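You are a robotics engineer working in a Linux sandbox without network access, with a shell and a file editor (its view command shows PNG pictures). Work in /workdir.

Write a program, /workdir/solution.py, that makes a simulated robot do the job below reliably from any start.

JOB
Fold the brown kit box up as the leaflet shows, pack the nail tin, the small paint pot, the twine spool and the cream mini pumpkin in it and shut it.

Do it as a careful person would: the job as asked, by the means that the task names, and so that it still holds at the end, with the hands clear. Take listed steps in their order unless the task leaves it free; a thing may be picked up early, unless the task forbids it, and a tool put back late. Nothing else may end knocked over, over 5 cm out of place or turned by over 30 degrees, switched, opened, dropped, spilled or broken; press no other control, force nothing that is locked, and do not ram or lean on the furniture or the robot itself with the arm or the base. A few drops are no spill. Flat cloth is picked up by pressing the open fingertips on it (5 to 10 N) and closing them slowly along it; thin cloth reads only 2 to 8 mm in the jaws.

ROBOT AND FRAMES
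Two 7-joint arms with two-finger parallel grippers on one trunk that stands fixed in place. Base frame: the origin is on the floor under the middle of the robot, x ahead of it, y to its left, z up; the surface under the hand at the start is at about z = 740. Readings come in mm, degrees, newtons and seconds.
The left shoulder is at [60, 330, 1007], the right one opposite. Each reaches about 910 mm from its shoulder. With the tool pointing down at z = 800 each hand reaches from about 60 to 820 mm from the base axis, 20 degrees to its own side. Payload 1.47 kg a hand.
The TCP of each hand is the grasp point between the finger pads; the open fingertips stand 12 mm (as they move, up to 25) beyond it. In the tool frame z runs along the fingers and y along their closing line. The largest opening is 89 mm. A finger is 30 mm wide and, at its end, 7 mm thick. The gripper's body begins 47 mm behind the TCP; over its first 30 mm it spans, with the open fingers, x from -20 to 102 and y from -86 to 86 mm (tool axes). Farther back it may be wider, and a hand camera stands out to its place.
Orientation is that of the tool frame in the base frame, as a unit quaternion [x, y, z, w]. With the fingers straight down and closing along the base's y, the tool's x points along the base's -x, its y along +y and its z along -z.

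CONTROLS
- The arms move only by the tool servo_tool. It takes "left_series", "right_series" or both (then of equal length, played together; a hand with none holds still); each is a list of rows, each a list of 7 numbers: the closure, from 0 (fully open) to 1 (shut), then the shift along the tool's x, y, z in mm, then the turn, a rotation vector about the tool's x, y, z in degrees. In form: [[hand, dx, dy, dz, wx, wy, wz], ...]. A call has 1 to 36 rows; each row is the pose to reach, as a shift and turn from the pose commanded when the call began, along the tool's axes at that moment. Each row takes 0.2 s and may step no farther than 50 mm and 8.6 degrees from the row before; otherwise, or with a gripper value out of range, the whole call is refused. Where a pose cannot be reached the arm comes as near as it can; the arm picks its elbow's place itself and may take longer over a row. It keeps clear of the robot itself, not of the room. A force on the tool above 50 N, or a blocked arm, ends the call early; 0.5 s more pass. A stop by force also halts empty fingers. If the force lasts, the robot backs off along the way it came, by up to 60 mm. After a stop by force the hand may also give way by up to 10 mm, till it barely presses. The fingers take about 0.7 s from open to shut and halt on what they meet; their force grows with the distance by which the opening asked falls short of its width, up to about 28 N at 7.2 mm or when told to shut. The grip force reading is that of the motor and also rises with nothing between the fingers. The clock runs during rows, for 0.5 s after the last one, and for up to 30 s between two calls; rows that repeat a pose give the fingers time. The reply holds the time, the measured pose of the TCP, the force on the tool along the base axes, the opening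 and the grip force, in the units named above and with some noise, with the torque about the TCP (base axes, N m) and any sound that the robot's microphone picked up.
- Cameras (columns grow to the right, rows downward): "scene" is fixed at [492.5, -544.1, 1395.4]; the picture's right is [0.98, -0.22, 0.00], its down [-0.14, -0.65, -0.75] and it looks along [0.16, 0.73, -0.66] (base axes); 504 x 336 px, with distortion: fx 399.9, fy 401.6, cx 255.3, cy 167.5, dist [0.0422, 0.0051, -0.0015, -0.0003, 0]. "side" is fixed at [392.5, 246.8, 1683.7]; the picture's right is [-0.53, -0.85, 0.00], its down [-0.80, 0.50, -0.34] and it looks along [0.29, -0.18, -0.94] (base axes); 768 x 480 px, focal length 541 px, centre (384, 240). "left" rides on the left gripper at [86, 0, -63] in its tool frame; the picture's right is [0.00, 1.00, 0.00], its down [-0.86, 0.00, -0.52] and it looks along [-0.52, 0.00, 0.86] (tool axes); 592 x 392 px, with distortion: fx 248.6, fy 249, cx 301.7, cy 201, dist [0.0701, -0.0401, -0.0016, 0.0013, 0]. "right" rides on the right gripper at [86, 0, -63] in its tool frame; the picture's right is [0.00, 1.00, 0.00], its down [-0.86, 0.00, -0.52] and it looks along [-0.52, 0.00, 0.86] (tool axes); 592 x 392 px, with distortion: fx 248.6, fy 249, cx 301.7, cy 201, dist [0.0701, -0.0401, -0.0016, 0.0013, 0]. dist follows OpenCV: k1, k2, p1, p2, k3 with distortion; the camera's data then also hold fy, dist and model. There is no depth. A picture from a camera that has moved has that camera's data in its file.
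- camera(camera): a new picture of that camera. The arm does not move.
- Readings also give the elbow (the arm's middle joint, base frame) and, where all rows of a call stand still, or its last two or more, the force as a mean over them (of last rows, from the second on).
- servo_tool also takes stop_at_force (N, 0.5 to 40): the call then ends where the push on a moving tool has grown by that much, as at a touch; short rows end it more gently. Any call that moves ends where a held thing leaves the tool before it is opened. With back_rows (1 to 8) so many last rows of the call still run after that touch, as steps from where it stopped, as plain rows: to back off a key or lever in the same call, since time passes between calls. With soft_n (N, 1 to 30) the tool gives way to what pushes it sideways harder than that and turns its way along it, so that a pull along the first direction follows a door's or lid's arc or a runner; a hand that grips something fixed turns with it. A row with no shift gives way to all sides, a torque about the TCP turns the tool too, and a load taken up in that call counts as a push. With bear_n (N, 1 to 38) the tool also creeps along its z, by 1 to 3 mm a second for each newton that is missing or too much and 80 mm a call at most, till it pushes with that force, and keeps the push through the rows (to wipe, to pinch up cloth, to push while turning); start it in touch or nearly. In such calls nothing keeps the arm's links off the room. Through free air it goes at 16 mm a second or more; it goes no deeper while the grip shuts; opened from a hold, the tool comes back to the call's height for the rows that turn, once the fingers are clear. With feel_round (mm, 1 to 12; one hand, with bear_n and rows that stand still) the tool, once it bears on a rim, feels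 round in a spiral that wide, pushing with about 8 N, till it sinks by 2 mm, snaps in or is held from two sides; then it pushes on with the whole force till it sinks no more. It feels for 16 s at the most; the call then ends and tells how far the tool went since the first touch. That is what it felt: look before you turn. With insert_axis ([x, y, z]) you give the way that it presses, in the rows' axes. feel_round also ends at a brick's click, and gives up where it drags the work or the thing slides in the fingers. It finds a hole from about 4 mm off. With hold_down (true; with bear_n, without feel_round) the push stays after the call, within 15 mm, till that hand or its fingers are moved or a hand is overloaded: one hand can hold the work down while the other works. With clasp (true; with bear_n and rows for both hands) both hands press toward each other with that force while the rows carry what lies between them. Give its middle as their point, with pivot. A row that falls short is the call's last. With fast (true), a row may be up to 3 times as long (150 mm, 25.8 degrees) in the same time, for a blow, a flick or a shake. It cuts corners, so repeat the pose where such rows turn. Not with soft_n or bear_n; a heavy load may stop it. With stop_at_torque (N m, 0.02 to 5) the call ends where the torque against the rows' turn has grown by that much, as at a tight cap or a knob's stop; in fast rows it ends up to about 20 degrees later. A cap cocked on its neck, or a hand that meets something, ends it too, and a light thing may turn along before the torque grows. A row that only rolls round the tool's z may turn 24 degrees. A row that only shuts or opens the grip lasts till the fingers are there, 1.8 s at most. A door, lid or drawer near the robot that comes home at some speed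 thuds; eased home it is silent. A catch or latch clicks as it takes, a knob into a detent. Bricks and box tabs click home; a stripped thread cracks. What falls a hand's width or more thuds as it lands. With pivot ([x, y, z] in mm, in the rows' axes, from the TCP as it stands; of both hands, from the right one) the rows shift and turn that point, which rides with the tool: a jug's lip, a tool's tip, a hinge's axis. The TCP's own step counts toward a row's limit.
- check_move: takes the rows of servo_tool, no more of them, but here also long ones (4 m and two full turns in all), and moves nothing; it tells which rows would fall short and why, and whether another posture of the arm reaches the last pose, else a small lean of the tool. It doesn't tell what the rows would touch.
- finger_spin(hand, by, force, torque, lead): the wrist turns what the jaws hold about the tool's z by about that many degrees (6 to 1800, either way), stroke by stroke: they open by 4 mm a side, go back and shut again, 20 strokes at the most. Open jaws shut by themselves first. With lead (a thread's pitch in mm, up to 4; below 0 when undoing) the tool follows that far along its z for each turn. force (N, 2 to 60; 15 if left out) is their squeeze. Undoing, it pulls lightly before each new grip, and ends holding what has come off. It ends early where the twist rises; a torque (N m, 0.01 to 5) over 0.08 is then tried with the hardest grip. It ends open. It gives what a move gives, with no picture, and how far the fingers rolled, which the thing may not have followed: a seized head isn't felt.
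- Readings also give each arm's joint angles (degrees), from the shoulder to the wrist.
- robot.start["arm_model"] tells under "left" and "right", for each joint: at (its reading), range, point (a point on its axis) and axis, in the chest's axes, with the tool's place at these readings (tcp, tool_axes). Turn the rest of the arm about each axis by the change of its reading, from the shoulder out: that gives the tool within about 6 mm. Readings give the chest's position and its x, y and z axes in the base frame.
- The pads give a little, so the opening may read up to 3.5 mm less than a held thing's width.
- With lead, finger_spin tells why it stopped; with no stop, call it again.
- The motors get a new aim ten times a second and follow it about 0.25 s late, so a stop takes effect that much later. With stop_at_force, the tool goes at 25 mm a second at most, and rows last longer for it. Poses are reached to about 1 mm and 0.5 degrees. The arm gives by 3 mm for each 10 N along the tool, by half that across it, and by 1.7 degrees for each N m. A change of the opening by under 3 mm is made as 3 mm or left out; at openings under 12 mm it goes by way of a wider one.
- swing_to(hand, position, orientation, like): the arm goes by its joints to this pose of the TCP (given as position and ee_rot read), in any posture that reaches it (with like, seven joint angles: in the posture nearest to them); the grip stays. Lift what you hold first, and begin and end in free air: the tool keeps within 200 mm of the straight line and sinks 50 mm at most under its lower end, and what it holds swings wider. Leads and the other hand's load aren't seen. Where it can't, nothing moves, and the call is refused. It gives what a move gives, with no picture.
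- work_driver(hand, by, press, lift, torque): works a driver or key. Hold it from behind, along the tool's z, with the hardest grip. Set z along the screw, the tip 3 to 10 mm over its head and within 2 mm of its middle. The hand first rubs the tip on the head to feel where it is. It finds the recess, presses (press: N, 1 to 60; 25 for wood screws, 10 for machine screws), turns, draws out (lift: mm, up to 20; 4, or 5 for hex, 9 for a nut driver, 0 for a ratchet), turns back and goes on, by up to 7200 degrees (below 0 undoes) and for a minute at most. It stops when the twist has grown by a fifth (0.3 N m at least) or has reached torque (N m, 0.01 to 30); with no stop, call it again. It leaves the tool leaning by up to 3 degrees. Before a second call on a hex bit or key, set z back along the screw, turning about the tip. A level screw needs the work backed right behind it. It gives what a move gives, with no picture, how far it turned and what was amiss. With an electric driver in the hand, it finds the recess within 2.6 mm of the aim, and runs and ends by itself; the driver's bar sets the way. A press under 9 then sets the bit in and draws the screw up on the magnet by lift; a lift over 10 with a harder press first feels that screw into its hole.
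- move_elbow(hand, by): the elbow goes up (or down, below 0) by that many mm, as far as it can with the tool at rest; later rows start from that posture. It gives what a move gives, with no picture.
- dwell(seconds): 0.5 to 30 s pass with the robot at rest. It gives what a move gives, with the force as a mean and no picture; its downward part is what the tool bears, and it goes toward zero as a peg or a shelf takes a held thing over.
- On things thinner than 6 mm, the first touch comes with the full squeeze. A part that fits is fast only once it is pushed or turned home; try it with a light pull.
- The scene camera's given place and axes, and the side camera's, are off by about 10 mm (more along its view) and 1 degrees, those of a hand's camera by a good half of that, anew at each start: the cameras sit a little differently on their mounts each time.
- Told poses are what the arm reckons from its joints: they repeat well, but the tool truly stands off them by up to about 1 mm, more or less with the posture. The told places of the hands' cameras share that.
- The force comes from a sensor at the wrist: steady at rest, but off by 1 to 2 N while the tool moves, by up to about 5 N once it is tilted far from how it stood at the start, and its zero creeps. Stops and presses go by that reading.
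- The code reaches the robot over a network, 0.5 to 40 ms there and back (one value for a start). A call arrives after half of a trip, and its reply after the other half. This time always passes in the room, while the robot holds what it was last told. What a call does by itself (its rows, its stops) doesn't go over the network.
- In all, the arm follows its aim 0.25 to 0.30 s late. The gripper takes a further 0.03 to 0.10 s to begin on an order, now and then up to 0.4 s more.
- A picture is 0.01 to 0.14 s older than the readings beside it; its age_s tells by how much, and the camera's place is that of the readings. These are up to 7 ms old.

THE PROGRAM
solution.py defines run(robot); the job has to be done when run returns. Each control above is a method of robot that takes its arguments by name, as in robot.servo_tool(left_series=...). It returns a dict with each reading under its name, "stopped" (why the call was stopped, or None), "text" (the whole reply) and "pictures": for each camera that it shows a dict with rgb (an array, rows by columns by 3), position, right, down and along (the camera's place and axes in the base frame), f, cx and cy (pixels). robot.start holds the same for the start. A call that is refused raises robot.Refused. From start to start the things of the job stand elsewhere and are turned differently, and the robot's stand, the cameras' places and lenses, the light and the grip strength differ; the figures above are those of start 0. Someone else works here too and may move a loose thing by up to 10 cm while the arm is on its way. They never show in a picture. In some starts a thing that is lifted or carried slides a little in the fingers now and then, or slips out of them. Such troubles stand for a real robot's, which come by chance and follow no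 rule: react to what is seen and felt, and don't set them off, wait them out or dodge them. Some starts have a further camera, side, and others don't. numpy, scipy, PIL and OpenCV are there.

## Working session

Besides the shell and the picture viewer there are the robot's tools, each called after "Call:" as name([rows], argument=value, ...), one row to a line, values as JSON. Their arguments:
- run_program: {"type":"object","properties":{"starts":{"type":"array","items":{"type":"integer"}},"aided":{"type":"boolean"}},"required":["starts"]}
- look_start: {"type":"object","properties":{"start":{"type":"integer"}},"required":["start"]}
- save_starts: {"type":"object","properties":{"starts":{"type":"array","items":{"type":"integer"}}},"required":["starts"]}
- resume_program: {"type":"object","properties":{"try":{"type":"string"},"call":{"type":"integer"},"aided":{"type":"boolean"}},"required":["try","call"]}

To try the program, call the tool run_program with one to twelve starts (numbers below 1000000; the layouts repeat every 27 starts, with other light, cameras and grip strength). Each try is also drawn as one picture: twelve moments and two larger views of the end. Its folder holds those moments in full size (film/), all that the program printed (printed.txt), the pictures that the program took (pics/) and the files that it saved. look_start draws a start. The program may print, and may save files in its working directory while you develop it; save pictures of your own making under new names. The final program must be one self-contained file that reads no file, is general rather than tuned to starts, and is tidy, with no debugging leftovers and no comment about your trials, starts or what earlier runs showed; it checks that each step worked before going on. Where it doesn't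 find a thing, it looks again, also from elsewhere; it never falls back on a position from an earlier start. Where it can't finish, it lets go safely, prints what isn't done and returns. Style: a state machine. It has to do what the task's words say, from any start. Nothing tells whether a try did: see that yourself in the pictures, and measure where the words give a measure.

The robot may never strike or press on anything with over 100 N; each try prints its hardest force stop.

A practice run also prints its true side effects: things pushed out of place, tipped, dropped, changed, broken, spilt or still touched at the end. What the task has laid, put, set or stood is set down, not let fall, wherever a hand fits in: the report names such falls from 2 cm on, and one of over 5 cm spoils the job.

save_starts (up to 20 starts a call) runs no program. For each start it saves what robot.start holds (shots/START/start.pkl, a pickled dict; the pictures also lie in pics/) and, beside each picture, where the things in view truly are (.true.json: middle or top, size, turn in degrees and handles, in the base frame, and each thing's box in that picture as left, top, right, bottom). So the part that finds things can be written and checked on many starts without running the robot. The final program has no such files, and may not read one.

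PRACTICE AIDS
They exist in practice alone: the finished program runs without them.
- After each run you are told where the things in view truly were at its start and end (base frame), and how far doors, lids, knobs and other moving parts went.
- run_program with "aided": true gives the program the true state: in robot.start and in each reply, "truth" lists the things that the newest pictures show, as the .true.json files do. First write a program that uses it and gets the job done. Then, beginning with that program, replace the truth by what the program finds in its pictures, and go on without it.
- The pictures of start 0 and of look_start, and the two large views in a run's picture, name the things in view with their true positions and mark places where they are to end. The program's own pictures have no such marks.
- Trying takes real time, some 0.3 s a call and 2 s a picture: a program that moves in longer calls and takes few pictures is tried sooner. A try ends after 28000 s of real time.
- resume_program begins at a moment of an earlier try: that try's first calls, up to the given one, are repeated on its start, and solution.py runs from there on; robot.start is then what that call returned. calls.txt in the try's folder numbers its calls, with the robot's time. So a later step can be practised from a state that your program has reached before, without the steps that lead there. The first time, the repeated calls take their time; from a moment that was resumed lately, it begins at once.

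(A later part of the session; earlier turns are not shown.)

Call:
run_program(starts=[28,40,48,12,26,22,25,7,19,18,11,3], aided=true)

```text
start 28: the program ran to its end; ended at 155 s after 102 calls; force stops 0; side effects: none; picture: runs/061_start28/film.png
truly, at the start (base frame, mm): brown kit box middle [566.0, 70.0, 741.0], turned -10.0 degrees; nail tin middle [787.0, 191.0, 753.0], turned 19.0 degrees; brown kit box inside top [566.0, 72.0, 743.0], turned -10.0 degrees; small paint pot middle [813.0, 27.0, 757.0], turned -53.0 degrees; twine spool middle [768.0, -116.0, 757.0], turned 27.0 degrees; cream mini pumpkin middle [606.0, -188.0, 758.0], turned 150.0 degrees; brown kit box left back ear middle [476.0, 193.0, 741.0], turned to 0.0 degrees (shut 90.0, open 0.0); brown kit box left side middle [457.0, 90.0, 741.0], turned to 0.0 degrees (shut 90.0, open 0.0); brown kit box left lid wing middle [504.0, 294.0, 741.0], turned to 0.0 degrees (shut 90.0, open 0.0); brown kit box back wall middle [585.0, 174.0, 741.0], turned to -0.0 degrees (shut 90.0, open 0.0); brown kit box left front ear middle [438.0, -16.0, 741.0], turned to -0.0 degrees (shut 90.0, open 0.0); brown kit box inner wall middle [537.0, -87.0, 741.0], turned to 0.0 degrees (shut 90.0, open 0.0); brown kit box lid middle [603.0, 273.0, 741.0], turned to 0.0 degrees (shut 90.0, open 0.0); brown kit box wall top middle [542.0, -61.0, 741.0], turned to -0.0 degrees (shut 90.0, open 0.0); brown kit box front wall middle [547.0, -34.0, 741.0], turned to -0.0 degrees (shut 90.0, open 0.0); brown kit box right back ear middle [693.0, 154.0, 741.0], turned to 0.0 degrees (shut 90.0, open 0.0)
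truly, at the end (base frame, mm): brown kit box middle [488.0, 29.0, 741.0], turned -2.0 degrees; nail tin middle [524.0, 7.0, 756.0], turned -62.0 degrees; brown kit box inside top [488.0, 31.0, 743.0], turned -2.0 degrees; small paint pot middle [449.0, 7.0, 761.0], turned -122.0 degrees; twine spool middle [452.0, 64.0, 760.0], turned 99.0 degrees; cream mini pumpkin middle [526.0, 64.0, 761.0], turned -136.0 degrees; brown kit box wall top middle [484.0, -104.0, 742.0], turned to 0.1 degrees (shut 90.0, open 0.0); brown kit box front wall middle [485.0, -77.0, 742.0], turned to 0.0 degrees (shut 90.0, open 0.0); brown kit box lid middle [494.0, 235.0, 742.0], turned to -0.0 degrees (shut 90.0, open 0.0); brown kit box inner wall middle [484.0, -131.0, 742.0], turned to -0.0 degrees (shut 90.0, open 0.0); brown kit box right lid wing middle [594.0, 235.0, 742.0], turned to 0.0 degrees (shut 90.0, open 0.0); brown kit box right front ear middle [596.0, -82.0, 742.0], turned to 0.0 degrees (shut 90.0, open 0.0); brown kit box back wall middle [491.0, 135.0, 742.0], turned to 0.0 degrees (shut 90.0, open 0.0); brown kit box right back ear middle [601.0, 131.0, 742.0], turned to 0.0 degrees (shut 90.0, open 0.0); brown kit box lid flap middle [496.0, 331.0, 741.0], turned to 0.0 degrees (shut 90.0, open 0.0); brown kit box left lid wing middle [393.0, 241.0, 742.0], turned to 0.0 degrees (shut 90.0, open 0.0)
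truly, parts that move: brown kit box left back ear turns from 90 (shut) to 0 (open) degrees: 0 at the start, 0 to 0 on the way, 0 at the end; brown kit box left side turns from 90 (shut) to 0 (open) degrees: 0 at the start, 0 to 0 on the way, 0 at the end; brown kit box left lid wing turns from 90 (shut) to 0 (open) degrees: 0 at the start, 0 to 0 on the way, 0 at the end; brown kit box back wall turns from 90 (shut) to 0 (open) degrees: -0 at the start, -0 to -0 on the way, 0 at the end; brown kit box left front ear turns from 90 (shut) to 0 (open) degrees: -0 at the start, -0 to -0 on the way, 0 at the end; brown kit box inner wall turns from 90 (shut) to 0 (open) degrees: 0 at the start, 0 to 0 on the way, -0 at the end; brown kit box lid turns from 90 (shut) to 0 (open) degrees: 0 at the start, 0 to 0 on the way, -0 at the end; brown kit box wall top turns from 90 (shut) to 0 (open) degrees: -0 at the start, -0 to 0.1 on the way, 0.1 at the end

start 40: the program ran to its end; ended at 202 s after 136 calls; force stops 0; side effects: none; picture: runs/061_start40/film.png
truly, at the start (base frame, mm): brown kit box middle [554.0, 136.0, 741.0], turned 180.0 degrees; nail tin middle [755.0, 171.0, 753.0], turned 50.0 degrees; brown kit box inside top [554.0, 134.0, 743.0], turned 180.0 degrees; small paint pot middle [803.0, 68.0, 757.0], turned 93.0 degrees; twine spool middle [797.0, -6.0, 757.0], turned 161.0 degrees; cream mini pumpkin middle [825.0, -103.0, 758.0], turned -151.0 degrees; brown kit box right lid wing middle [453.0, -74.0, 741.0], turned to 0.0 degrees (shut 90.0, open 0.0); brown kit box right front ear middle [443.0, 243.0, 741.0], turned to -0.0 degrees (shut 90.0, open 0.0); brown kit box lid flap middle [553.0, -166.0, 741.0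], turned to 0.0 degrees (shut 90.0, open 0.0); brown kit box lid middle [553.0, -70.0, 741.0], turned to 0.0 degrees (shut 90.0, open 0.0); brown kit box right side middle [443.0, 136.0, 741.0], turned to 0.0 degrees (shut 90.0, open 0.0); brown kit box right back ear middle [443.0, 31.0, 741.0], turned to 0.0 degrees (shut 90.0, open 0.0); brown kit box front wall middle [554.0, 242.0, 741.0], turned to -0.0 degrees (shut 90.0, open 0.0); brown kit box wall top middle [554.0, 269.0, 741.0], turned to -0.0 degrees (shut 90.0, open 0.0); brown kit box inner wall middle [554.0, 296.0, 741.0], turned to 0.0 degrees (shut 90.0, open 0.0); brown kit box back wall middle [554.0, 30.0, 741.0], turned to -0.0 degrees (shut 90.0, open 0.0)
truly, at the end (base frame, mm): brown kit box middle [487.0, 70.0, 741.0], turned 180.0 degrees; nail tin middle [524.0, 40.0, 756.0], turned -36.0 degrees; brown kit box inside top [487.0, 68.0, 743.0], turned 180.0 degrees; small paint pot middle [451.0, 37.0, 761.0], turned 52.0 degrees; twine spool middle [451.0, 92.0, 760.0], turned -124.0 degrees; cream mini pumpkin middle [526.0, 90.0, 761.0], turned -79.0 degrees; brown kit box wall top middle [488.0, 203.0, 742.0], turned to 0.2 degrees (shut 90.0, open 0.0); brown kit box front wall middle [488.0, 175.0, 742.0], turned to 0.0 degrees (shut 90.0, open 0.0); brown kit box lid middle [487.0, -137.0, 742.0], turned to -0.0 degrees (shut 90.0, open 0.0); brown kit box inner wall middle [488.0, 230.0, 742.0], turned to -0.0 degrees (shut 90.0, open 0.0); brown kit box left lid wing middle [587.0, -140.0, 742.0], turned to 0.1 degrees (shut 90.0, open 0.0); brown kit box left front ear middle [598.0, 177.0, 742.0], turned to 0.0 degrees (shut 90.0, open 0.0); brown kit box back wall middle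 [487.0, -36.0, 741.0], turned to 0.0 degrees (shut 90.0, open 0.0); brown kit box left back ear middle [597.0, -36.0, 742.0], turned to 0.0 degrees (shut 90.0, open 0.0); brown kit box lid flap middle [486.0, -233.0, 741.0], turned to 0.0 degrees (shut 90.0, open 0.0); brown kit box left side middle [598.0, 69.0, 742.0], turned to 0.0 degrees (shut 90.0, open 0.0)
truly, parts that move: brown kit box right lid wing turns from 90 (shut) to 0 (open) degrees: 0 at the start, 0 to 0.1 on the way, 0.1 at the end; brown kit box right front ear turns from 90 (shut) to 0 (open) degrees: -0 at the start, -0 to -0 on the way, 0 at the end; brown kit box lid flap turns from 90 (shut) to 0 (open) degrees: 0 at the start, 0 to 0 on the way, 0 at the end; brown kit box lid turns from 90 (shut) to 0 (open) degrees: 0 at the start, 0 to 0 on the way, -0 at the end; brown kit box right side turns from 90 (shut) to 0 (open) degrees: 0 at the start, 0 to 0 on the way, 0 at the end; brown kit box right back ear turns from 90 (shut) to 0 (open) degrees: 0 at the start, 0 to 0 on the way, 0 at the end; brown kit box front wall turns from 90 (shut) to 0 (open) degrees: -0 at the start, -0 to -0 on the way, 0 at the end; brown kit box wall top turns from 90 (shut) to 0 (open) degrees: -0 at the start, -0 to 0.2 on the way, 0.2 at the end

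start 48: the program ran to its end; ended at 265 s after 191 calls; force stops 0; side effects: none; picture: runs/061_start48/film.png
truly, at the start (base frame, mm): brown kit box middle [594.0, 58.0, 741.0], turned 21.0 degrees; nail tin middle [868.0, 193.0, 753.0], turned -151.0 degrees; brown kit box inside top [593.0, 60.0, 743.0], turned 21.0 degrees; small paint pot middle [793.0, 215.0, 757.0], turned 160.0 degrees; twine spool middle [758.0, 141.0, 757.0], turned -162.0 degrees; cream mini pumpkin middle [819.0, 0.0, 758.0], turned -137.0 degrees; brown kit box left lid wing middle [425.0, 218.0, 741.0], turned to 0.0 degrees (shut 90.0, open 0.0); brown kit box lid flap middle [486.0, 340.0, 741.0], turned to 0.0 degrees (shut 90.0, open 0.0); brown kit box left front ear middle [529.0, -82.0, 741.0], turned to -0.0 degrees (shut 90.0, open 0.0); brown kit box left side middle [491.0, 19.0, 741.0], turned to 0.0 degrees (shut 90.0, open 0.0); brown kit box lid middle [520.0, 251.0, 741.0], turned to -0.0 degrees (shut 90.0, open 0.0); brown kit box left back ear middle [453.0, 117.0, 741.0], turned to 0.0 degrees (shut 90.0, open 0.0); brown kit box back wall middle [556.0, 157.0, 741.0], turned to -0.0 degrees (shut 90.0, open 0.0); brown kit box right lid wing middle [613.0, 290.0, 741.0], turned to 0.0 degrees (shut 90.0, open 0.0); brown kit box front wall middle [632.0, -41.0, 741.0], turned to -0.0 degrees (shut 90.0, open 0.0); brown kit box wall top middle [642.0, -66.0, 741.0], turned to -0.0 degrees (shut 90.0, open 0.0)
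truly, at the end (base frame, mm): brown kit box middle [537.0, -59.0, 741.0], turned 1.0 degrees; nail tin middle [501.0, -81.0, 756.0], turned 130.0 degrees; brown kit box inside top [537.0, -57.0, 743.0], turned 1.0 degrees; small paint pot middle [575.0, -81.0, 761.0], turned 81.0 degrees; twine spool middle [574.0, -25.0, 760.0], turned -143.0 degrees; cream mini pumpkin middle [500.0, -28.0, 761.0], turned -104.0 degrees; brown kit box lid middle [533.0, 147.0, 742.0], turned to -0.0 degrees (shut 90.0, open 0.0); brown kit box right lid wing middle [633.0, 153.0, 742.0], turned to 0.0 degrees (shut 90.0, open 0.0); brown kit box back wall middle [535.0, 47.0, 742.0], turned to 0.0 degrees (shut 90.0, open 0.0); brown kit box wall top middle [540.0, -192.0, 742.0], turned to 0.2 degrees (shut 90.0, open 0.0); brown kit box front wall middle [540.0, -165.0, 742.0], turned to 0.0 degrees (shut 90.0, open 0.0); brown kit box inner wall middle [541.0, -219.0, 742.0], turned to -0.0 degrees (shut 90.0, open 0.0); brown kit box right back ear middle [646.0, 49.0, 742.0], turned to 0.0 degrees (shut 90.0, open 0.0); brown kit box right front ear middle [650.0, -164.0, 742.0], turned to 0.0 degrees (shut 90.0, open 0.0); brown kit box lid flap middle [531.0, 243.0, 741.0], turned to 0.0 degrees (shut 90.0, open 0.0); brown kit box left lid wing middle [432.0, 148.0, 742.0], turned to 0.0 degrees (shut 90.0, open 0.0)
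truly, parts that move: brown kit box left lid wing turns from 90 (shut) to 0 (open) degrees: 0 at the start, 0 to 0 on the way, 0 at the end; brown kit box lid flap turns from 90 (shut) to 0 (open) degrees: 0 at the start, 0 to 0 on the way, 0 at the end; brown kit box left front ear turns from 90 (shut) to 0 (open) degrees: -0 at the start, -0 to -0 on the way, 0 at the end; brown kit box left side turns from 90 (shut) to 0 (open) degrees: 0 at the start, 0 to 0 on the way, 0 at the end; brown kit box lid turns from 90 (shut) to 0 (open) degrees: -0 at the start, -0 to -0 on the way, -0 at the end; brown kit box left back ear turns from 90 (shut) to 0 (open) degrees: 0 at the start, 0 to 0 on the way, 0 at the end; brown kit box back wall turns from 90 (shut) to 0 (open) degrees: -0 at the start, -0 to -0 on the way, 0 at the end; brown kit box right lid wing turns from 90 (shut) to 0 (open) degrees: 0 at the start, 0 to 0 on the way, 0 at the end

start 12: the program ran to its end; ended at 217 s after 153 calls; force stops 0; side effects: none; picture: runs/061_start12/film.png
truly, at the start (base frame, mm): brown kit box middle [594.0, -2.0, 741.0], turned 21.0 degrees; nail tin middle [836.0, 32.0, 753.0], turned -34.0 degrees; brown kit box inside top [594.0, 0.0, 743.0], turned 21.0 degrees; small paint pot middle [761.0, 181.0, 757.0], turned 152.0 degrees; twine spool middle [831.0, -187.0, 757.0], turned 125.0 degrees; cream mini pumpkin middle [738.0, -250.0, 758.0], turned -85.0 degrees; brown kit box left lid wing middle [426.0, 158.0, 741.0], turned to 0.0 degrees (shut 90.0, open 0.0); brown kit box lid middle [521.0, 191.0, 741.0], turned to -0.0 degrees (shut 90.0, open 0.0); brown kit box left back ear middle [453.0, 57.0, 741.0], turned to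 0.0 degrees (shut 90.0, open 0.0); brown kit box lid flap middle [486.0, 281.0, 741.0], turned to 0.0 degrees (shut 90.0, open 0.0); brown kit box back wall middle [556.0, 97.0, 741.0], turned to -0.0 degrees (shut 90.0, open 0.0); brown kit box left front ear middle [529.0, -142.0, 741.0], turned to -0.0 degrees (shut 90.0, open 0.0); brown kit box right lid wing middle [613.0, 230.0, 741.0], turned to 0.0 degrees (shut 90.0, open 0.0); brown kit box left side middle [491.0, -41.0, 741.0], turned to 0.0 degrees (shut 90.0, open 0.0); brown kit box right back ear middle [660.0, 136.0, 741.0], turned to 0.0 degrees (shut 90.0, open 0.0); brown kit box wall top middle [642.0, -126.0, 741.0], turned to -0.0 degrees (shut 90.0, open 0.0)
truly, at the end (base frame, mm): brown kit box middle [539.0, -60.0, 741.0], turned 3.0 degrees; nail tin middle [502.0, -85.0, 756.0], turned -104.0 degrees; brown kit box inside top [538.0, -58.0, 743.0], turned 3.0 degrees; small paint pot middle [577.0, -81.0, 761.0], turned 76.0 degrees; twine spool middle [501.0, -29.0, 760.0], turned -146.0 degrees; cream mini pumpkin middle [575.0, -24.0, 761.0], turned 1.0 degrees; brown kit box lid middle [527.0, 146.0, 742.0], turned to -0.0 degrees (shut 90.0, open 0.0); brown kit box wall top middle [546.0, -193.0, 742.0], turned to 0.2 degrees (shut 90.0, open 0.0); brown kit box front wall middle [544.0, -165.0, 742.0], turned to 0.0 degrees (shut 90.0, open 0.0); brown kit box inner wall middle [547.0, -219.0, 742.0], turned to -0.0 degrees (shut 90.0, open 0.0); brown kit box right lid wing middle [628.0, 155.0, 742.0], turned to 0.0 degrees (shut 90.0, open 0.0); brown kit box right front ear middle [655.0, -161.0, 742.0], turned to 0.0 degrees (shut 90.0, open 0.0); brown kit box back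 wall middle [533.0, 46.0, 742.0], turned to 0.0 degrees (shut 90.0, open 0.0); brown kit box right back ear middle [643.0, 51.0, 742.0], turned to 0.0 degrees (shut 90.0, open 0.0); brown kit box lid flap middle [522.0, 242.0, 741.0], turned to 0.0 degrees (shut 90.0, open 0.0); brown kit box left lid wing middle [427.0, 144.0, 742.0], turned to 0.0 degrees (shut 90.0, open 0.0)
truly, parts that move: brown kit box left lid wing turns from 90 (shut) to 0 (open) degrees: 0 at the start, 0 to 0 on the way, 0 at the end; brown kit box lid turns from 90 (shut) to 0 (open) degrees: -0 at the start, -0 to -0 on the way, -0 at the end; brown kit box left back ear turns from 90 (shut) to 0 (open) degrees: 0 at the start, 0 to 0 on the way, 0 at the end; brown kit box lid flap turns from 90 (shut) to 0 (open) degrees: 0 at the start, 0 to 0 on the way, 0 at the end; brown kit box back wall turns from 90 (shut) to 0 (open) degrees: -0 at the start, -0 to -0 on the way, 0 at the end; brown kit box left front ear turns from 90 (shut) to 0 (open) degrees: -0 at the start, -0 to -0 on the way, 0 at the end; brown kit box right lid wing turns from 90 (shut) to 0 (open) degrees: 0 at the start, 0 to 0 on the way, 0 at the end; brown kit box left side turns from 90 (shut) to 0 (open) degrees: 0 at the start, 0 to 0 on the way, 0 at the end

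start 26: the program ran to its end; ended at 170 s after 115 calls; force stops 0; side effects: none; picture: runs/061_start26/film.png
truly, at the start (base frame, mm): brown kit box middle [536.0, 78.0, 741.0], turned 159.0 degrees; nail tin middle [750.0, 350.0, 753.0], turned -143.0 degrees; brown kit box inside top [535.0, 76.0, 743.0], turned 159.0 degrees; small paint pot middle [775.0, 268.0, 757.0], turned 60.0 degrees; twine spool middle [825.0, 107.0, 757.0], turned 172.0 degrees; cream mini pumpkin middle [798.0, 10.0, 758.0], turned 7.0 degrees; brown kit box inner wall middle [594.0, 227.0, 741.0], turned to -0.0 degrees (shut 90.0, open 0.0); brown kit box wall top middle [585.0, 201.0, 741.0], turned to -0.0 degrees (shut 90.0, open 0.0); brown kit box right front ear middle [472.0, 218.0, 741.0], turned to -0.0 degrees (shut 90.0, open 0.0); brown kit box front wall middle [574.0, 176.0, 741.0], turned to -0.0 degrees (shut 90.0, open 0.0); brown kit box lid middle [460.0, -114.0, 741.0], turned to -0.0 degrees (shut 90.0, open 0.0); brown kit box lid flap middle [425.0, -204.0, 741.0], turned to 0.0 degrees (shut 90.0, open 0.0); brown kit box right lid wing middle [366.0, -80.0, 741.0], turned to 0.0 degrees (shut 90.0, open 0.0); brown kit box left lid wing middle [552.0, -154.0, 741.0], turned to 0.0 degrees (shut 90.0, open 0.0); brown kit box back wall middle [497.0, -21.0, 741.0], turned to -0.0 degrees (shut 90.0, open 0.0); brown kit box left front ear middle [678.0, 137.0, 741.0], turned to -0.0 degrees (shut 90.0, open 0.0)
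truly, at the end (base frame, mm): brown kit box middle [482.0, 65.0, 741.0], turned 177.0 degrees; nail tin middle [520.0, 85.0, 756.0], turned 123.0 degrees; brown kit box inside top [482.0, 63.0, 743.0], turned 177.0 degrees; small paint pot middle [445.0, 87.0, 761.0], turned -27.0 degrees; twine spool middle [517.0, 29.0, 760.0], turned 96.0 degrees; cream mini pumpkin middle [442.0, 33.0, 761.0], turned -62.0 degrees; brown kit box wall top middle [489.0, 198.0, 742.0], turned to 0.1 degrees (shut 90.0, open 0.0); brown kit box front wall middle [487.0, 170.0, 742.0], turned to 0.0 degrees (shut 90.0, open 0.0); brown kit box lid middle [473.0, -142.0, 742.0], turned to -0.0 degrees (shut 90.0, open 0.0); brown kit box inner wall middle [490.0, 224.0, 742.0], turned to -0.0 degrees (shut 90.0, open 0.0); brown kit box left lid wing middle [573.0, -149.0, 742.0], turned to 0.0 degrees (shut 90.0, open 0.0); brown kit box left front ear middle [598.0, 167.0, 742.0], turned to 0.0 degrees (shut 90.0, open 0.0); brown kit box back wall middle [477.0, -41.0, 742.0], turned to 0.0 degrees (shut 90.0, open 0.0); brown kit box left back ear middle [588.0, -46.0, 742.0], turned to 0.0 degrees (shut 90.0, open 0.0); brown kit box lid flap middle [468.0, -237.0, 741.0], turned to 0.0 degrees (shut 90.0, open 0.0); brown kit box right lid wing middle [372.0, -140.0, 742.0], turned to 0.0 degrees (shut 90.0, open 0.0)
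truly, parts that move: brown kit box inner wall turns from 90 (shut) to 0 (open) degrees: -0 at the start, -0 to -0 on the way, -0 at the end; brown kit box wall top turns from 90 (shut) to 0 (open) degrees: -0 at the start, -0 to 0.1 on the way, 0.1 at the end; brown kit box right front ear turns from 90 (shut) to 0 (open) degrees: -0 at the start, -0 to -0 on the way, 0 at the end; brown kit box front wall turns from 90 (shut) to 0 (open) degrees: -0 at the start, -0 to -0 on the way, 0 at the end; brown kit box lid turns from 90 (shut) to 0 (open) degrees: -0 at the start, -0 to -0 on the way, -0 at the end; brown kit box lid flap turns from 90 (shut) to 0 (open) degrees: 0 at the start, 0 to 0 on the way, 0 at the end; brown kit box right lid wing turns from 90 (shut) to 0 (open) degrees: 0 at the start, 0 to 0 on the way, 0 at the end; brown kit box left lid wing turns from 90 (shut) to 0 (open) degrees: 0 at the start, 0 to 0 on the way, 0 at the end

start 22: the program ran to its end; ended at 214 s after 149 calls; force stops 0; side effects: none; picture: runs/061_start22/film.png
truly, at the start (base frame, mm): brown kit box middle [622.0, 29.0, 741.0], turned 158.0 degrees; nail tin middle [859.0, 278.0, 753.0], turned -155.0 degrees; brown kit box inside top [621.0, 27.0, 743.0], turned 158.0 degrees; small paint pot middle [881.0, 130.0, 757.0], turned 50.0 degrees; twine spool middle [809.0, -138.0, 757.0], turned -67.0 degrees; cream mini pumpkin middle [812.0, -34.0, 758.0], turned -78.0 degrees; brown kit box right front ear middle [559.0, 169.0, 741.0], turned to -0.0 degrees (shut 90.0, open 0.0); brown kit box right lid wing middle [451.0, -129.0, 741.0], turned to 0.0 degrees (shut 90.0, open 0.0); brown kit box right side middle [519.0,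 70.0, 741.0], turned to 0.0 degrees (shut 90.0, open 0.0); brown kit box right back ear middle [480.0, -28.0, 741.0], turned to 0.0 degrees (shut 90.0, open 0.0); brown kit box lid middle [545.0, -163.0, 741.0], turned to 0.0 degrees (shut 90.0, open 0.0); brown kit box lid flap middle [510.0, -252.0, 741.0], turned to 0.0 degrees (shut 90.0, open 0.0); brown kit box front wall middle [661.0, 127.0, 741.0], turned to -0.0 degrees (shut 90.0, open 0.0); brown kit box wall top middle [671.0, 152.0, 741.0], turned to -0.0 degrees (shut 90.0, open 0.0); brown kit box inner wall middle [681.0, 177.0, 741.0], turned to 0.0 degrees (shut 90.0, open 0.0); brown kit box back wall middle [583.0, -70.0, 741.0], turned to -0.0 degrees (shut 90.0, open 0.0)
truly, at the end (base frame, mm): brown kit box middle [532.0, 64.0, 741.0], turned 179.0 degrees; nail tin middle [567.0, 29.0, 756.0], turned 118.0 degrees; brown kit box inside top [532.0, 63.0, 743.0], turned 179.0 degrees; small paint pot middle [495.0, 32.0, 761.0], turned -28.0 degrees; twine spool middle [569.0, 86.0, 760.0], turned 7.0 degrees; cream mini pumpkin middle [495.0, 92.0, 761.0], turned 18.0 degrees; brown kit box wall top middle [535.0, 197.0, 742.0], turned to 0.1 degrees (shut 90.0, open 0.0); brown kit box front wall middle [534.0, 170.0, 742.0], turned to 0.0 degrees (shut 90.0, open 0.0); brown kit box lid middle [527.0, -142.0, 742.0], turned to -0.0 degrees (shut 90.0, open 0.0); brown kit box inner wall middle [536.0, 224.0, 742.0], turned to -0.0 degrees (shut 90.0, open 0.0); brown kit box left lid wing middle [628.0, -147.0, 742.0], turned to 0.0 degrees (shut 90.0, open 0.0); brown kit box left front ear middle [645.0, 169.0, 742.0], turned to 0.0 degrees (shut 90.0, open 0.0); brown kit box back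 wall middle [530.0, -41.0, 742.0], turned to 0.0 degrees (shut 90.0, open 0.0); brown kit box left back ear middle [640.0, -43.0, 742.0], turned to 0.0 degrees (shut 90.0, open 0.0); brown kit box lid flap middle [525.0, -238.0, 742.0], turned to 0.0 degrees (shut 90.0, open 0.0); brown kit box right lid wing middle [427.0, -143.0, 742.0], turned to 0.0 degrees (shut 90.0, open 0.0)
truly, parts that move: brown kit box right front ear turns from 90 (shut) to 0 (open) degrees: -0 at the start, -0 to -0 on the way, 0 at the end; brown kit box right lid wing turns from 90 (shut) to 0 (open) degrees: 0 at the start, 0 to 0 on the way, 0 at the end; brown kit box right side turns from 90 (shut) to 0 (open) degrees: 0 at the start, 0 to 0 on the way, 0 at the end; brown kit box right back ear turns from 90 (shut) to 0 (open) degrees: 0 at the start, 0 to 0 on the way, 0 at the end; brown kit box lid turns from 90 (shut) to 0 (open) degrees: 0 at the start, 0 to 0 on the way, -0 at the end; brown kit box lid flap turns from 90 (shut) to 0 (open) degrees: 0 at the start, 0 to 0 on the way, 0 at the end; brown kit box front wall turns from 90 (shut) to 0 (open) degrees: -0 at the start, -0 to -0 on the way, 0 at the end; brown kit box wall top turns from 90 (shut) to 0 (open) degrees: -0 at the start, -0 to 0.1 on the way, 0.1 at the end

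start 25: the program ran to its end; ended at 249 s after 206 calls; force stops 0; side effects: none; picture: runs/061_start25/film.png
truly, at the start (base frame, mm): brown kit box middle [545.0, 227.0, 741.0], turned -164.0 degrees; nail tin middle [775.0, 431.0, 753.0], turned -168.0 degrees; brown kit box inside top [545.0, 225.0, 743.0], turned -164.0 degrees; small paint pot middle [769.0, 177.0, 757.0], turned -26.0 degrees; twine spool middle [803.0, -49.0, 757.0], turned 100.0 degrees; cream mini pumpkin middle [783.0, 38.0, 758.0], turned 161.0 degrees; brown kit box right front ear middle [409.0, 299.0, 741.0], turned to -0.0 degrees (shut 90.0, open 0.0); brown kit box right side middle [439.0, 196.0, 741.0], turned to 0.0 degrees (shut 90.0, open 0.0); brown kit box right lid wing middle [506.0, -2.0, 741.0], turned to 0.0 degrees (shut 90.0, open 0.0); brown kit box front wall middle [516.0, 328.0, 741.0], turned to -0.0 degrees (shut 90.0, open 0.0); brown kit box wall top middle [508.0, 355.0, 741.0], turned to -0.0 degrees (shut 90.0, open 0.0); brown kit box inner wall middle [501.0, 380.0, 741.0], turned to 0.0 degrees (shut 90.0, open 0.0); brown kit box right back ear middle [468.0, 95.0, 741.0], turned to 0.0 degrees (shut 90.0, open 0.0); brown kit box back wall middle [574.0, 125.0, 741.0], turned to -0.0 degrees (shut 90.0, open 0.0); brown kit box lid flap middle [628.0, -64.0, 741.0], turned to 0.0 degrees (shut 90.0, open 0.0); brown kit box lid middle [602.0, 28.0, 741.0], turned to 0.0 degrees (shut 90.0, open 0.0)
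truly, at the end (base frame, mm): brown kit box middle [481.0, 67.0, 741.0], turned -180.0 degrees; nail tin middle [626.0, 54.0, 765.0], turned 91.0 degrees; brown kit box inside top [481.0, 65.0, 743.0], turned -180.0 degrees; small paint pot middle [519.0, 34.0, 761.0], turned -103.0 degrees; twine spool middle [444.0, 91.0, 760.0], turned 169.0 degrees; cream mini pumpkin middle [445.0, 34.0, 761.0], turned 92.0 degrees; brown kit box left front ear middle [591.0, 175.0, 742.0], turned to 0.0 degrees (shut 90.0, open 0.0); brown kit box left lid wing middle [582.0, -142.0, 742.0], turned to 0.1 degrees (shut 90.0, open 0.0); napkin holder middle [580.0, -455.0, 774.0], turned -90.0 degrees; brown kit box lid flap middle [482.0, -235.0, 741.0], turned to 0.0 degrees (shut 90.0, open 0.0); brown kit box inner wall middle [481.0, 227.0, 742.0], turned to -0.0 degrees (shut 90.0, open 0.0); brown kit box wall top middle [481.0, 200.0, 742.0], turned to 0.1 degrees (shut 90.0, open 0.0); brown kit box left side middle [592.0, 67.0, 741.0], turned to -0.0 degrees (shut 90.0, open 0.0); brown kit box front wall middle [481.0, 173.0, 742.0], turned to 0.0 degrees (shut 90.0, open 0.0); brown kit box lid middle [482.0, -140.0, 742.0], turned to -0.0 degrees (shut 90.0, open 0.0); kit box leaflet middle [968.0, 109.0, 873.0], turned -87.0 degrees
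truly, parts that move: brown kit box right front ear turns from 90 (shut) to 0 (open) degrees: -0 at the start, -0 to -0 on the way, 0 at the end; brown kit box right side turns from 90 (shut) to 0 (open) degrees: 0 at the start, 0 to 0 on the way, 0 at the end; brown kit box right lid wing turns from 90 (shut) to 0 (open) degrees: 0 at the start, 0 to 0.1 on the way, 0.1 at the end; brown kit box front wall turns from 90 (shut) to 0 (open) degrees: -0 at the start, -0 to -0 on the way, 0 at the end; brown kit box wall top turns from 90 (shut) to 0 (open) degrees: -0 at the start, -0 to 0.1 on the way, 0.1 at the end; brown kit box inner wall turns from 90 (shut) to 0 (open) degrees: 0 at the start, 0 to 0 on the way, -0 at the end; brown kit box right back ear turns from 90 (shut) to 0 (open) degrees: 0 at the start, 0 to 0 on the way, 0 at the end; brown kit box back wall turns from 90 (shut) to 0 (open) degrees: -0 at the start, -0 to -0 on the way, 0 at the end

start 7: the program ran to its end; ended at 180 s after 123 calls; force stops 0; side effects: none; picture: runs/061_start7/film.png
truly, at the start (base frame, mm): brown kit box middle [534.0, -58.0, 741.0], turned 177.0 degrees; nail tin middle [828.0, 58.0, 753.0], turned 180.0 degrees; brown kit box inside top [534.0, -60.0, 743.0], turned 177.0 degrees; small paint pot middle [743.0, 19.0, 757.0], turned 83.0 degrees; twine spool middle [794.0, -303.0, 757.0], turned 88.0 degrees; cream mini pumpkin middle [790.0, -132.0, 758.0], turned 21.0 degrees; brown kit box right front ear middle [429.0, 55.0, 741.0], turned to -0.0 degrees (shut 90.0, open 0.0); brown kit box inner wall middle [542.0, 102.0, 741.0], turned to 0.0 degrees (shut 90.0, open 0.0); brown kit box wall top middle [541.0, 75.0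, 741.0], turned to -0.0 degrees (shut 90.0, open 0.0); brown kit box front wall middle [539.0, 47.0, 741.0], turned to -0.0 degrees (shut 90.0, open 0.0); brown kit box right lid wing middle [422.0, -262.0, 741.0], turned to 0.0 degrees (shut 90.0, open 0.0); brown kit box right back ear middle [418.0, -157.0, 741.0], turned to 0.0 degrees (shut 90.0, open 0.0); brown kit box right side middle [423.0, -52.0, 741.0], turned to 0.0 degrees (shut 90.0, open 0.0); brown kit box lid middle [523.0, -264.0, 741.0], turned to 0.0 degrees (shut 90.0, open 0.0); brown kit box lid flap middle [518.0, -360.0, 741.0], turned to 0.0 degrees (shut 90.0, open 0.0); brown kit box left front ear middle [650.0, 43.0, 741.0], turned to -0.0 degrees (shut 90.0, open 0.0)
truly, at the end (base frame, mm): brown kit box middle [484.0, 58.0, 741.0], turned -179.0 degrees; nail tin middle [448.0, 23.0, 756.0], turned 110.0 degrees; brown kit box inside top [484.0, 56.0, 743.0], turned -179.0 degrees; small paint pot middle [446.0, 79.0, 761.0], turned 149.0 degrees; twine spool middle [521.0, 24.0, 760.0], turned 177.0 degrees; cream mini pumpkin middle [521.0, 79.0, 761.0], turned 96.0 degrees; brown kit box wall top middle [483.0, 191.0, 742.0], turned to 0.1 degrees (shut 90.0, open 0.0); brown kit box front wall middle [483.0, 164.0, 742.0], turned to 0.0 degrees (shut 90.0, open 0.0); brown kit box lid middle [486.0, -148.0, 742.0], turned to -0.0 degrees (shut 90.0, open 0.0); brown kit box inner wall middle [483.0, 218.0, 742.0], turned to -0.0 degrees (shut 90.0, open 0.0); brown kit box left lid wing middle [587.0, -151.0, 742.0], turned to 0.0 degrees (shut 90.0, open 0.0); brown kit box left front ear middle [594.0, 166.0, 742.0], turned to 0.0 degrees (shut 90.0, open 0.0); brown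 kit box back wall middle [485.0, -48.0, 742.0], turned to 0.0 degrees (shut 90.0, open 0.0); brown kit box left back ear middle [596.0, -46.0, 742.0], turned to 0.0 degrees (shut 90.0, open 0.0); brown kit box lid flap middle [487.0, -244.0, 741.0], turned to 0.0 degrees (shut 90.0, open 0.0); brown kit box right lid wing middle [386.0, -153.0, 742.0], turned to 0.0 degrees (shut 90.0, open 0.0)
truly, parts that move: brown kit box right front ear turns from 90 (shut) to 0 (open) degrees: -0 at the start, -0 to -0 on the way, 0 at the end; brown kit box inner wall turns from 90 (shut) to 0 (open) degrees: 0 at the start, 0 to 0 on the way, -0 at the end; brown kit box wall top turns from 90 (shut) to 0 (open) degrees: -0 at the start, -0 to 0.1 on the way, 0.1 at the end; brown kit box front wall turns from 90 (shut) to 0 (open) degrees: -0 at the start, -0 to -0 on the way, 0 at the end; brown kit box right lid wing turns from 90 (shut) to 0 (open) degrees: 0 at the start, 0 to 0 on the way, 0 at the end; brown kit box right back ear turns from 90 (shut) to 0 (open) degrees: 0 at the start, 0 to 0 on the way, 0 at the end; brown kit box right side turns from 90 (shut) to 0 (open) degrees: 0 at the start, 0 to 0 on the way, 0 at the end; brown kit box lid turns from 90 (shut) to 0 (open) degrees: 0 at the start, 0 to 0 on the way, -0 at the end

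start 19: the program ran to its end; ended at 206 s after 142 calls; force stops 0; side effects: none; picture: runs/061_start19/film.png
truly, at the start (base frame, mm): brown kit box middle [578.0, -30.0, 741.0], turned 148.0 degrees; nail tin middle [730.0, 176.0, 753.0], turned 16.0 degrees; brown kit box inside top [577.0, -31.0, 743.0], turned 148.0 degrees; small paint pot middle [839.0, -61.0, 757.0], turned 29.0 degrees; twine spool middle [744.0, -299.0, 757.0], turned -124.0 degrees; cream mini pumpkin middle [699.0, -219.0, 758.0], turned 144.0 degrees; brown kit box right side middle [485.0, 29.0, 741.0], turned to 0.0 degrees (shut 90.0, open 0.0); brown kit box right front ear middle [542.0, 120.0, 741.0], turned to -0.0 degrees (shut 90.0, open 0.0); brown kit box right back ear middle [428.0, -60.0, 741.0], turned to 0.0 degrees (shut 90.0, open 0.0); brown kit box front wall middle [635.0, 59.0, 741.0], turned to -0.0 degrees (shut 90.0, open 0.0); brown kit box wall top middle [649.0, 83.0, 741.0], turned to -0.0 degrees (shut 90.0, open 0.0); brown kit box lid flap middle [416.0, -285.0, 741.0], turned to 0.0 degrees (shut 90.0, open 0.0); brown kit box inner wall middle [664.0, 105.0, 741.0], turned to 0.0 degrees (shut 90.0, open 0.0); brown kit box lid middle [468.0, -204.0, 741.0], turned to 0.0 degrees (shut 90.0, open 0.0); brown kit box right lid wing middle [381.0, -153.0, 741.0], turned to 0.0 degrees (shut 90.0, open 0.0); brown kit box back wall middle [521.0, -119.0, 741.0], turned to -0.0 degrees (shut 90.0, open 0.0)
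truly, at the end (base frame, mm): brown kit box middle [482.0, 64.0, 741.0], turned 179.0 degrees; nail tin middle [443.0, 31.0, 756.0], turned -63.0 degrees; brown kit box inside top [482.0, 63.0, 743.0], turned 179.0 degrees; small paint pot middle [445.0, 88.0, 761.0], turned 96.0 degrees; twine spool middle [518.0, 85.0, 760.0], turned -37.0 degrees; cream mini pumpkin middle [519.0, 31.0, 761.0], turned -136.0 degrees; brown kit box wall top middle [484.0, 198.0, 742.0], turned to 0.2 degrees (shut 90.0, open 0.0); brown kit box lid middle [478.0, -142.0, 742.0], turned to -0.0 degrees (shut 90.0, open 0.0); brown kit box front wall middle [484.0, 170.0, 742.0], turned to 0.0 degrees (shut 90.0, open 0.0); brown kit box inner wall middle [485.0, 225.0, 742.0], turned to -0.0 degrees (shut 90.0, open 0.0); brown kit box left lid wing middle [579.0, -147.0, 742.0], turned to 0.1 degrees (shut 90.0, open 0.0); brown kit box left front ear middle [594.0, 170.0, 742.0], turned to 0.0 degrees (shut 90.0, open 0.0); brown kit box back wall middle [480.0, -41.0, 742.0], turned to 0.0 degrees (shut 90.0, open 0.0); brown kit box left back ear middle [590.0, -43.0, 742.0], turned to 0.0 degrees (shut 90.0, open 0.0); brown kit box lid flap middle [476.0, -238.0, 742.0], turned to 0.0 degrees (shut 90.0, open 0.0); brown kit box right lid wing middle [378.0, -143.0, 742.0], turned to 0.0 degrees (shut 90.0, open 0.0)
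truly, parts that move: brown kit box right side turns from 90 (shut) to 0 (open) degrees: 0 at the start, 0 to 0 on the way, 0 at the end; brown kit box right front ear turns from 90 (shut) to 0 (open) degrees: -0 at the start, -0 to -0 on the way, 0 at the end; brown kit box right back ear turns from 90 (shut) to 0 (open) degrees: 0 at the start, 0 to 0 on the way, 0 at the end; brown kit box front wall turns from 90 (shut) to 0 (open) degrees: -0 at the start, -0 to -0 on the way, 0 at the end; brown kit box wall top turns from 90 (shut) to 0 (open) degrees: -0 at the start, -0 to 0.2 on the way, 0.2 at the end; brown kit box lid flap turns from 90 (shut) to 0 (open) degrees: 0 at the start, 0 to 0 on the way, 0 at the end; brown kit box inner wall turns from 90 (shut) to 0 (open) degrees: 0 at the start, 0 to 0 on the way, -0 at the end; brown kit box lid turns from 90 (shut) to 0 (open) degrees: 0 at the start, -0.1 to 0 on the way, -0 at the end

start 18: the program ran to its end; ended at 220 s after 156 calls; force stops 0; side effects: none; picture: runs/061_start18/film.png
truly, at the start (base frame, mm): brown kit box middle [632.0, 261.0, 741.0], turned 179.0 degrees; nail tin middle [817.0, 202.0, 753.0], turned 19.0 degrees; brown kit box inside top [632.0, 259.0, 743.0], turned 179.0 degrees; small paint pot middle [811.0, 123.0, 757.0], turned -28.0 degrees; twine spool middle [846.0, 44.0, 757.0], turned 17.0 degrees; cream mini pumpkin middle [793.0, -105.0, 758.0], turned 58.0 degrees; brown kit box right side middle [521.0, 262.0, 741.0], turned to 0.0 degrees (shut 90.0, open 0.0); brown kit box right lid wing middle [528.0, 53.0, 741.0], turned to 0.0 degrees (shut 90.0, open 0.0); brown kit box right front ear middle [523.0, 370.0, 741.0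], turned to -0.0 degrees (shut 90.0, open 0.0); brown kit box right back ear middle [520.0, 157.0, 741.0], turned to 0.0 degrees (shut 90.0, open 0.0); brown kit box lid flap middle [627.0, -42.0, 741.0], turned to 0.0 degrees (shut 90.0, open 0.0); brown kit box lid middle [629.0, 54.0, 741.0], turned to 0.0 degrees (shut 90.0, open 0.0); brown kit box front wall middle [633.0, 366.0, 741.0], turned to -0.0 degrees (shut 90.0, open 0.0); brown kit box back wall middle [630.0, 155.0, 741.0], turned to -0.0 degrees (shut 90.0, open 0.0); brown kit box wall top middle [634.0, 394.0, 741.0], turned to -0.0 degrees (shut 90.0, open 0.0)
truly, at the end (base frame, mm): brown kit box middle [532.0, 67.0, 741.0], turned -180.0 degrees; nail tin middle [569.0, 34.0, 756.0], turned -61.0 degrees; brown kit box inside top [532.0, 65.0, 743.0], turned -180.0 degrees; small paint pot middle [697.0, 94.0, 760.0], turned -131.0 degrees; twine spool middle [495.0, 32.0, 760.0], turned -54.0 degrees; cream mini pumpkin middle [569.0, 96.0, 761.0], turned 113.0 degrees; brown kit box wall top middle [532.0, 200.0, 742.0], turned to 0.1 degrees (shut 90.0, open 0.0); brown kit box front wall middle [532.0, 173.0, 742.0], turned to 0.0 degrees (shut 90.0, open 0.0); brown kit box inner wall middle [532.0, 227.0, 742.0], turned to -0.0 degrees (shut 90.0, open 0.0); brown kit box lid middle [532.0, -139.0, 742.0], turned to -0.0 degrees (shut 90.0, open 0.0); brown kit box left lid wing middle [633.0, -142.0, 742.0], turned to 0.1 degrees (shut 90.0, open 0.0); brown kit box left front ear middle [642.0, 175.0, 742.0], turned to 0.0 degrees (shut 90.0, open 0.0); brown kit box back wall middle [532.0, -39.0, 742.0], turned to 0.0 degrees (shut 90.0, open 0.0); brown kit box left back ear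 middle [643.0, -38.0, 742.0], turned to 0.0 degrees (shut 90.0, open 0.0); brown kit box lid flap middle [533.0, -235.0, 741.0], turned to 0.0 degrees (shut 90.0, open 0.0); brown kit box left side middle [643.0, 67.0, 742.0], turned to 0.0 degrees (shut 90.0, open 0.0)
truly, parts that move: brown kit box right side turns from 90 (shut) to 0 (open) degrees: 0 at the start, 0 to 0 on the way, 0 at the end; brown kit box right lid wing turns from 90 (shut) to 0 (open) degrees: 0 at the start, 0 to 0.1 on the way, 0.1 at the end; brown kit box right front ear turns from 90 (shut) to 0 (open) degrees: -0 at the start, -0 to -0 on the way, 0 at the end; brown kit box right back ear turns from 90 (shut) to 0 (open) degrees: 0 at the start, 0 to 0 on the way, 0 at the end; brown kit box lid flap turns from 90 (shut) to 0 (open) degrees: 0 at the start, 0 to 0 on the way, 0 at the end; brown kit box lid turns from 90 (shut) to 0 (open) degrees: 0 at the start, 0 to 0 on the way, -0 at the end; brown kit box front wall turns from 90 (shut) to 0 (open) degrees: -0 at the start, -0 to -0 on the way, 0 at the end; brown kit box back wall turns from 90 (shut) to 0 (open) degrees: -0 at the start, -0 to -0 on the way, 0 at the end

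start 11: the program ran to its end; ended at 372 s after 255 calls; force stops 0; side effects: none; picture: runs/061_start11/film.png
truly, at the start (base frame, mm): brown kit box middle [626.0, 138.0, 741.0], turned 176.0 degrees; nail tin middle [862.0, 126.0, 753.0], turned 128.0 degrees; brown kit box inside top [626.0, 137.0, 743.0], turned 176.0 degrees; small paint pot middle [818.0, -27.0, 757.0], turned 43.0 degrees; twine spool middle [838.0, -103.0, 757.0], turned 112.0 degrees; cream mini pumpkin middle [808.0, -196.0, 758.0], turned -117.0 degrees; brown kit box right side middle [515.0, 145.0, 741.0], turned to 0.0 degrees (shut 90.0, open 0.0); brown kit box right back ear middle [509.0, 40.0, 741.0], turned to 0.0 degrees (shut 90.0, open 0.0); brown kit box right lid wing middle [512.0, -64.0, 741.0], turned to 0.0 degrees (shut 90.0, open 0.0); brown kit box lid flap middle [606.0, -163.0, 741.0], turned to 0.0 degrees (shut 90.0, open 0.0); brown kit box right front ear middle [522.0, 253.0, 741.0], turned to -0.0 degrees (shut 90.0, open 0.0); brown kit box lid middle [612.0, -68.0, 741.0], turned to 0.0 degrees (shut 90.0, open 0.0); brown kit box back wall middle [619.0, 33.0, 741.0], turned to -0.0 degrees (shut 90.0, open 0.0); brown kit box front wall middle [633.0, 244.0, 741.0], turned to -0.0 degrees (shut 90.0, open 0.0)
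truly, at the end (base frame, mm): brown kit box middle [538.0, 71.0, 741.0], turned 180.0 degrees; nail tin middle [501.0, 39.0, 756.0], turned 52.0 degrees; brown kit box inside top [538.0, 69.0, 743.0], turned 180.0 degrees; small paint pot middle [500.0, 92.0, 761.0], turned 110.0 degrees; twine spool middle [575.0, 92.0, 760.0], turned -175.0 degrees; cream mini pumpkin middle [807.0, -201.0, 758.0], turned -118.0 degrees; brown kit box left lid wing middle [638.0, -139.0, 742.0], turned to 0.0 degrees (shut 90.0, open 0.0); brown kit box inner wall middle [539.0, 231.0, 742.0], turned to -0.0 degrees (shut 90.0, open 0.0); brown kit box right front ear middle [428.0, 178.0, 742.0], turned to 0.0 degrees (shut 90.0, open 0.0); brown kit box wall top middle [539.0, 204.0, 742.0], turned to 0.1 degrees (shut 90.0, open 0.0); brown kit box left back ear middle [648.0, -35.0, 742.0], turned to 0.0 degrees (shut 90.0, open 0.0); brown kit box front wall middle [539.0, 176.0, 742.0], turned to 0.1 degrees (shut 90.0, open 0.0); brown kit box lid flap middle [537.0, -232.0, 741.0], turned to -0.0 degrees (shut 90.0, open 0.0); kit box leaflet middle [1026.0, 0.0, 873.0], turned -90.0 degrees; brown kit box lid middle [538.0, -136.0, 742.0], turned to -0.0 degrees (shut 90.0, open 0.0); stake side middle [635.0, 500.0, 769.0], turned -90.0 degrees
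truly, parts that move: brown kit box right side turns from 90 (shut) to 0 (open) degrees: 0 at the start, 0 to 0 on the way, 0 at the end; brown kit box right back ear turns from 90 (shut) to 0 (open) degrees: 0 at the start, 0 to 0 on the way, 0 at the end; brown kit box right lid wing turns from 90 (shut) to 0 (open) degrees: 0 at the start, 0 to 0 on the way, 0 at the end; brown kit box lid flap turns from 90 (shut) to 0 (open) degrees: 0 at the start, 0 to 0 on the way, -0 at the end; brown kit box right front ear turns from 90 (shut) to 0 (open) degrees: -0 at the start, -0 to -0 on the way, 0 at the end; brown kit box lid turns from 90 (shut) to 0 (open) degrees: 0 at the start, 0 to 0 on the way, -0 at the end; brown kit box back wall turns from 90 (shut) to 0 (open) degrees: -0 at the start, -0 to -0 on the way, 0 at the end; brown kit box front wall turns from 90 (shut) to 0 (open) degrees: -0 at the start, -0 to 0.1 on the way, 0.1 at the end

start 3: the program ran to its end; ended at 172 s after 108 calls; force stops 0; side effects: none; picture: runs/061_start3/film.png
truly, at the start (base frame, mm): brown kit box middle [609.0, -6.0, 741.0], turned -5.0 degrees; nail tin middle [789.0, 147.0, 753.0], turned -27.0 degrees; brown kit box inside top [609.0, -4.0, 743.0], turned -5.0 degrees; small paint pot middle [821.0, 68.0, 757.0], turned 71.0 degrees; twine spool middle [809.0, -97.0, 757.0], turned -164.0 degrees; cream mini pumpkin middle [758.0, -210.0, 758.0], turned 36.0 degrees; brown kit box inner wall middle [593.0, -165.0, 741.0], turned to 0.0 degrees (shut 90.0, open 0.0); brown kit box left lid wing middle [529.0, 212.0, 741.0], turned to 0.0 degrees (shut 90.0, open 0.0); brown kit box left back ear middle [509.0, 110.0, 741.0],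 turned to 0.0 degrees (shut 90.0, open 0.0); brown kit box wall top middle [596.0, -138.0, 741.0], turned to -0.0 degrees (shut 90.0, open 0.0); brown kit box left front ear middle [488.0, -102.0, 741.0], turned to -0.0 degrees (shut 90.0, open 0.0); brown kit box front wall middle [598.0, -111.0, 741.0], turned to -0.0 degrees (shut 90.0, open 0.0); brown kit box lid middle [628.0, 200.0, 741.0], turned to 0.0 degrees (shut 90.0, open 0.0); brown kit box left side middle [498.0, 5.0, 741.0], turned to 0.0 degrees (shut 90.0, open 0.0); brown kit box back wall middle [619.0, 100.0, 741.0], turned to -0.0 degrees (shut 90.0, open 0.0); brown kit box lid flap middle [638.0, 295.0, 741.0], turned to 0.0 degrees (shut 90.0, open 0.0)
truly, at the end (base frame, mm): brown kit box middle [491.0, -60.0, 741.0], turned -1.0 degrees; nail tin middle [529.0, -83.0, 756.0], turned -104.0 degrees; brown kit box inside top [491.0, -58.0, 743.0], turned -1.0 degrees; small paint pot middle [455.0, -83.0, 761.0], turned -1.0 degrees; twine spool middle [453.0, -27.0, 760.0], turned -92.0 degrees; cream mini pumpkin middle [528.0, -27.0, 761.0], turned 116.0 degrees; brown kit box wall top middle [488.0, -193.0, 742.0], turned to 0.1 degrees (shut 90.0, open 0.0); brown kit box lid middle [495.0, 146.0, 742.0], turned to -0.0 degrees (shut 90.0, open 0.0); brown kit box front wall middle [489.0, -166.0, 742.0], turned to 0.0 degrees (shut 90.0, open 0.0); brown kit box inner wall middle [487.0, -220.0, 742.0], turned to 0.0 degrees (shut 90.0, open 0.0); brown kit box right lid wing middle [595.0, 147.0, 742.0], turned to 0.0 degrees (shut 90.0, open 0.0); brown kit box right front ear middle [599.0, -170.0, 742.0], turned to 0.0 degrees (shut 90.0, open 0.0); brown kit box back wall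 middle [493.0, 46.0, 742.0], turned to 0.0 degrees (shut 90.0, open 0.0); brown kit box right back ear middle [603.0, 43.0, 742.0], turned to 0.0 degrees (shut 90.0, open 0.0); brown kit box lid flap middle [497.0, 242.0, 741.0], turned to 0.0 degrees (shut 90.0, open 0.0); brown kit box right side middle [601.0, -62.0, 742.0], turned to 0.0 degrees (shut 90.0, open 0.0)
truly, parts that move: brown kit box inner wall turns from 90 (shut) to 0 (open) degrees: 0 at the start, 0 to 0 on the way, 0 at the end; brown kit box left lid wing turns from 90 (shut) to 0 (open) degrees: 0 at the start, 0 to 0 on the way, 0 at the end; brown kit box left back ear turns from 90 (shut) to 0 (open) degrees: 0 at the start, 0 to 0 on the way, 0 at the end; brown kit box wall top turns from 90 (shut) to 0 (open) degrees: -0 at the start, -0 to 0.1 on the way, 0.1 at the end; brown kit box left front ear turns from 90 (shut) to 0 (open) degrees: -0 at the start, -0 to -0 on the way, 0 at the end; brown kit box front wall turns from 90 (shut) to 0 (open) degrees: -0 at the start, -0 to -0 on the way, 0 at the end; brown kit box lid turns from 90 (shut) to 0 (open) degrees: 0 at the start, 0 to 0 on the way, -0 at the end; brown kit box left side turns from 90 (shut) to 0 (open) degrees: 0 at the start, 0 to 0 on the way, 0 at the end
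```

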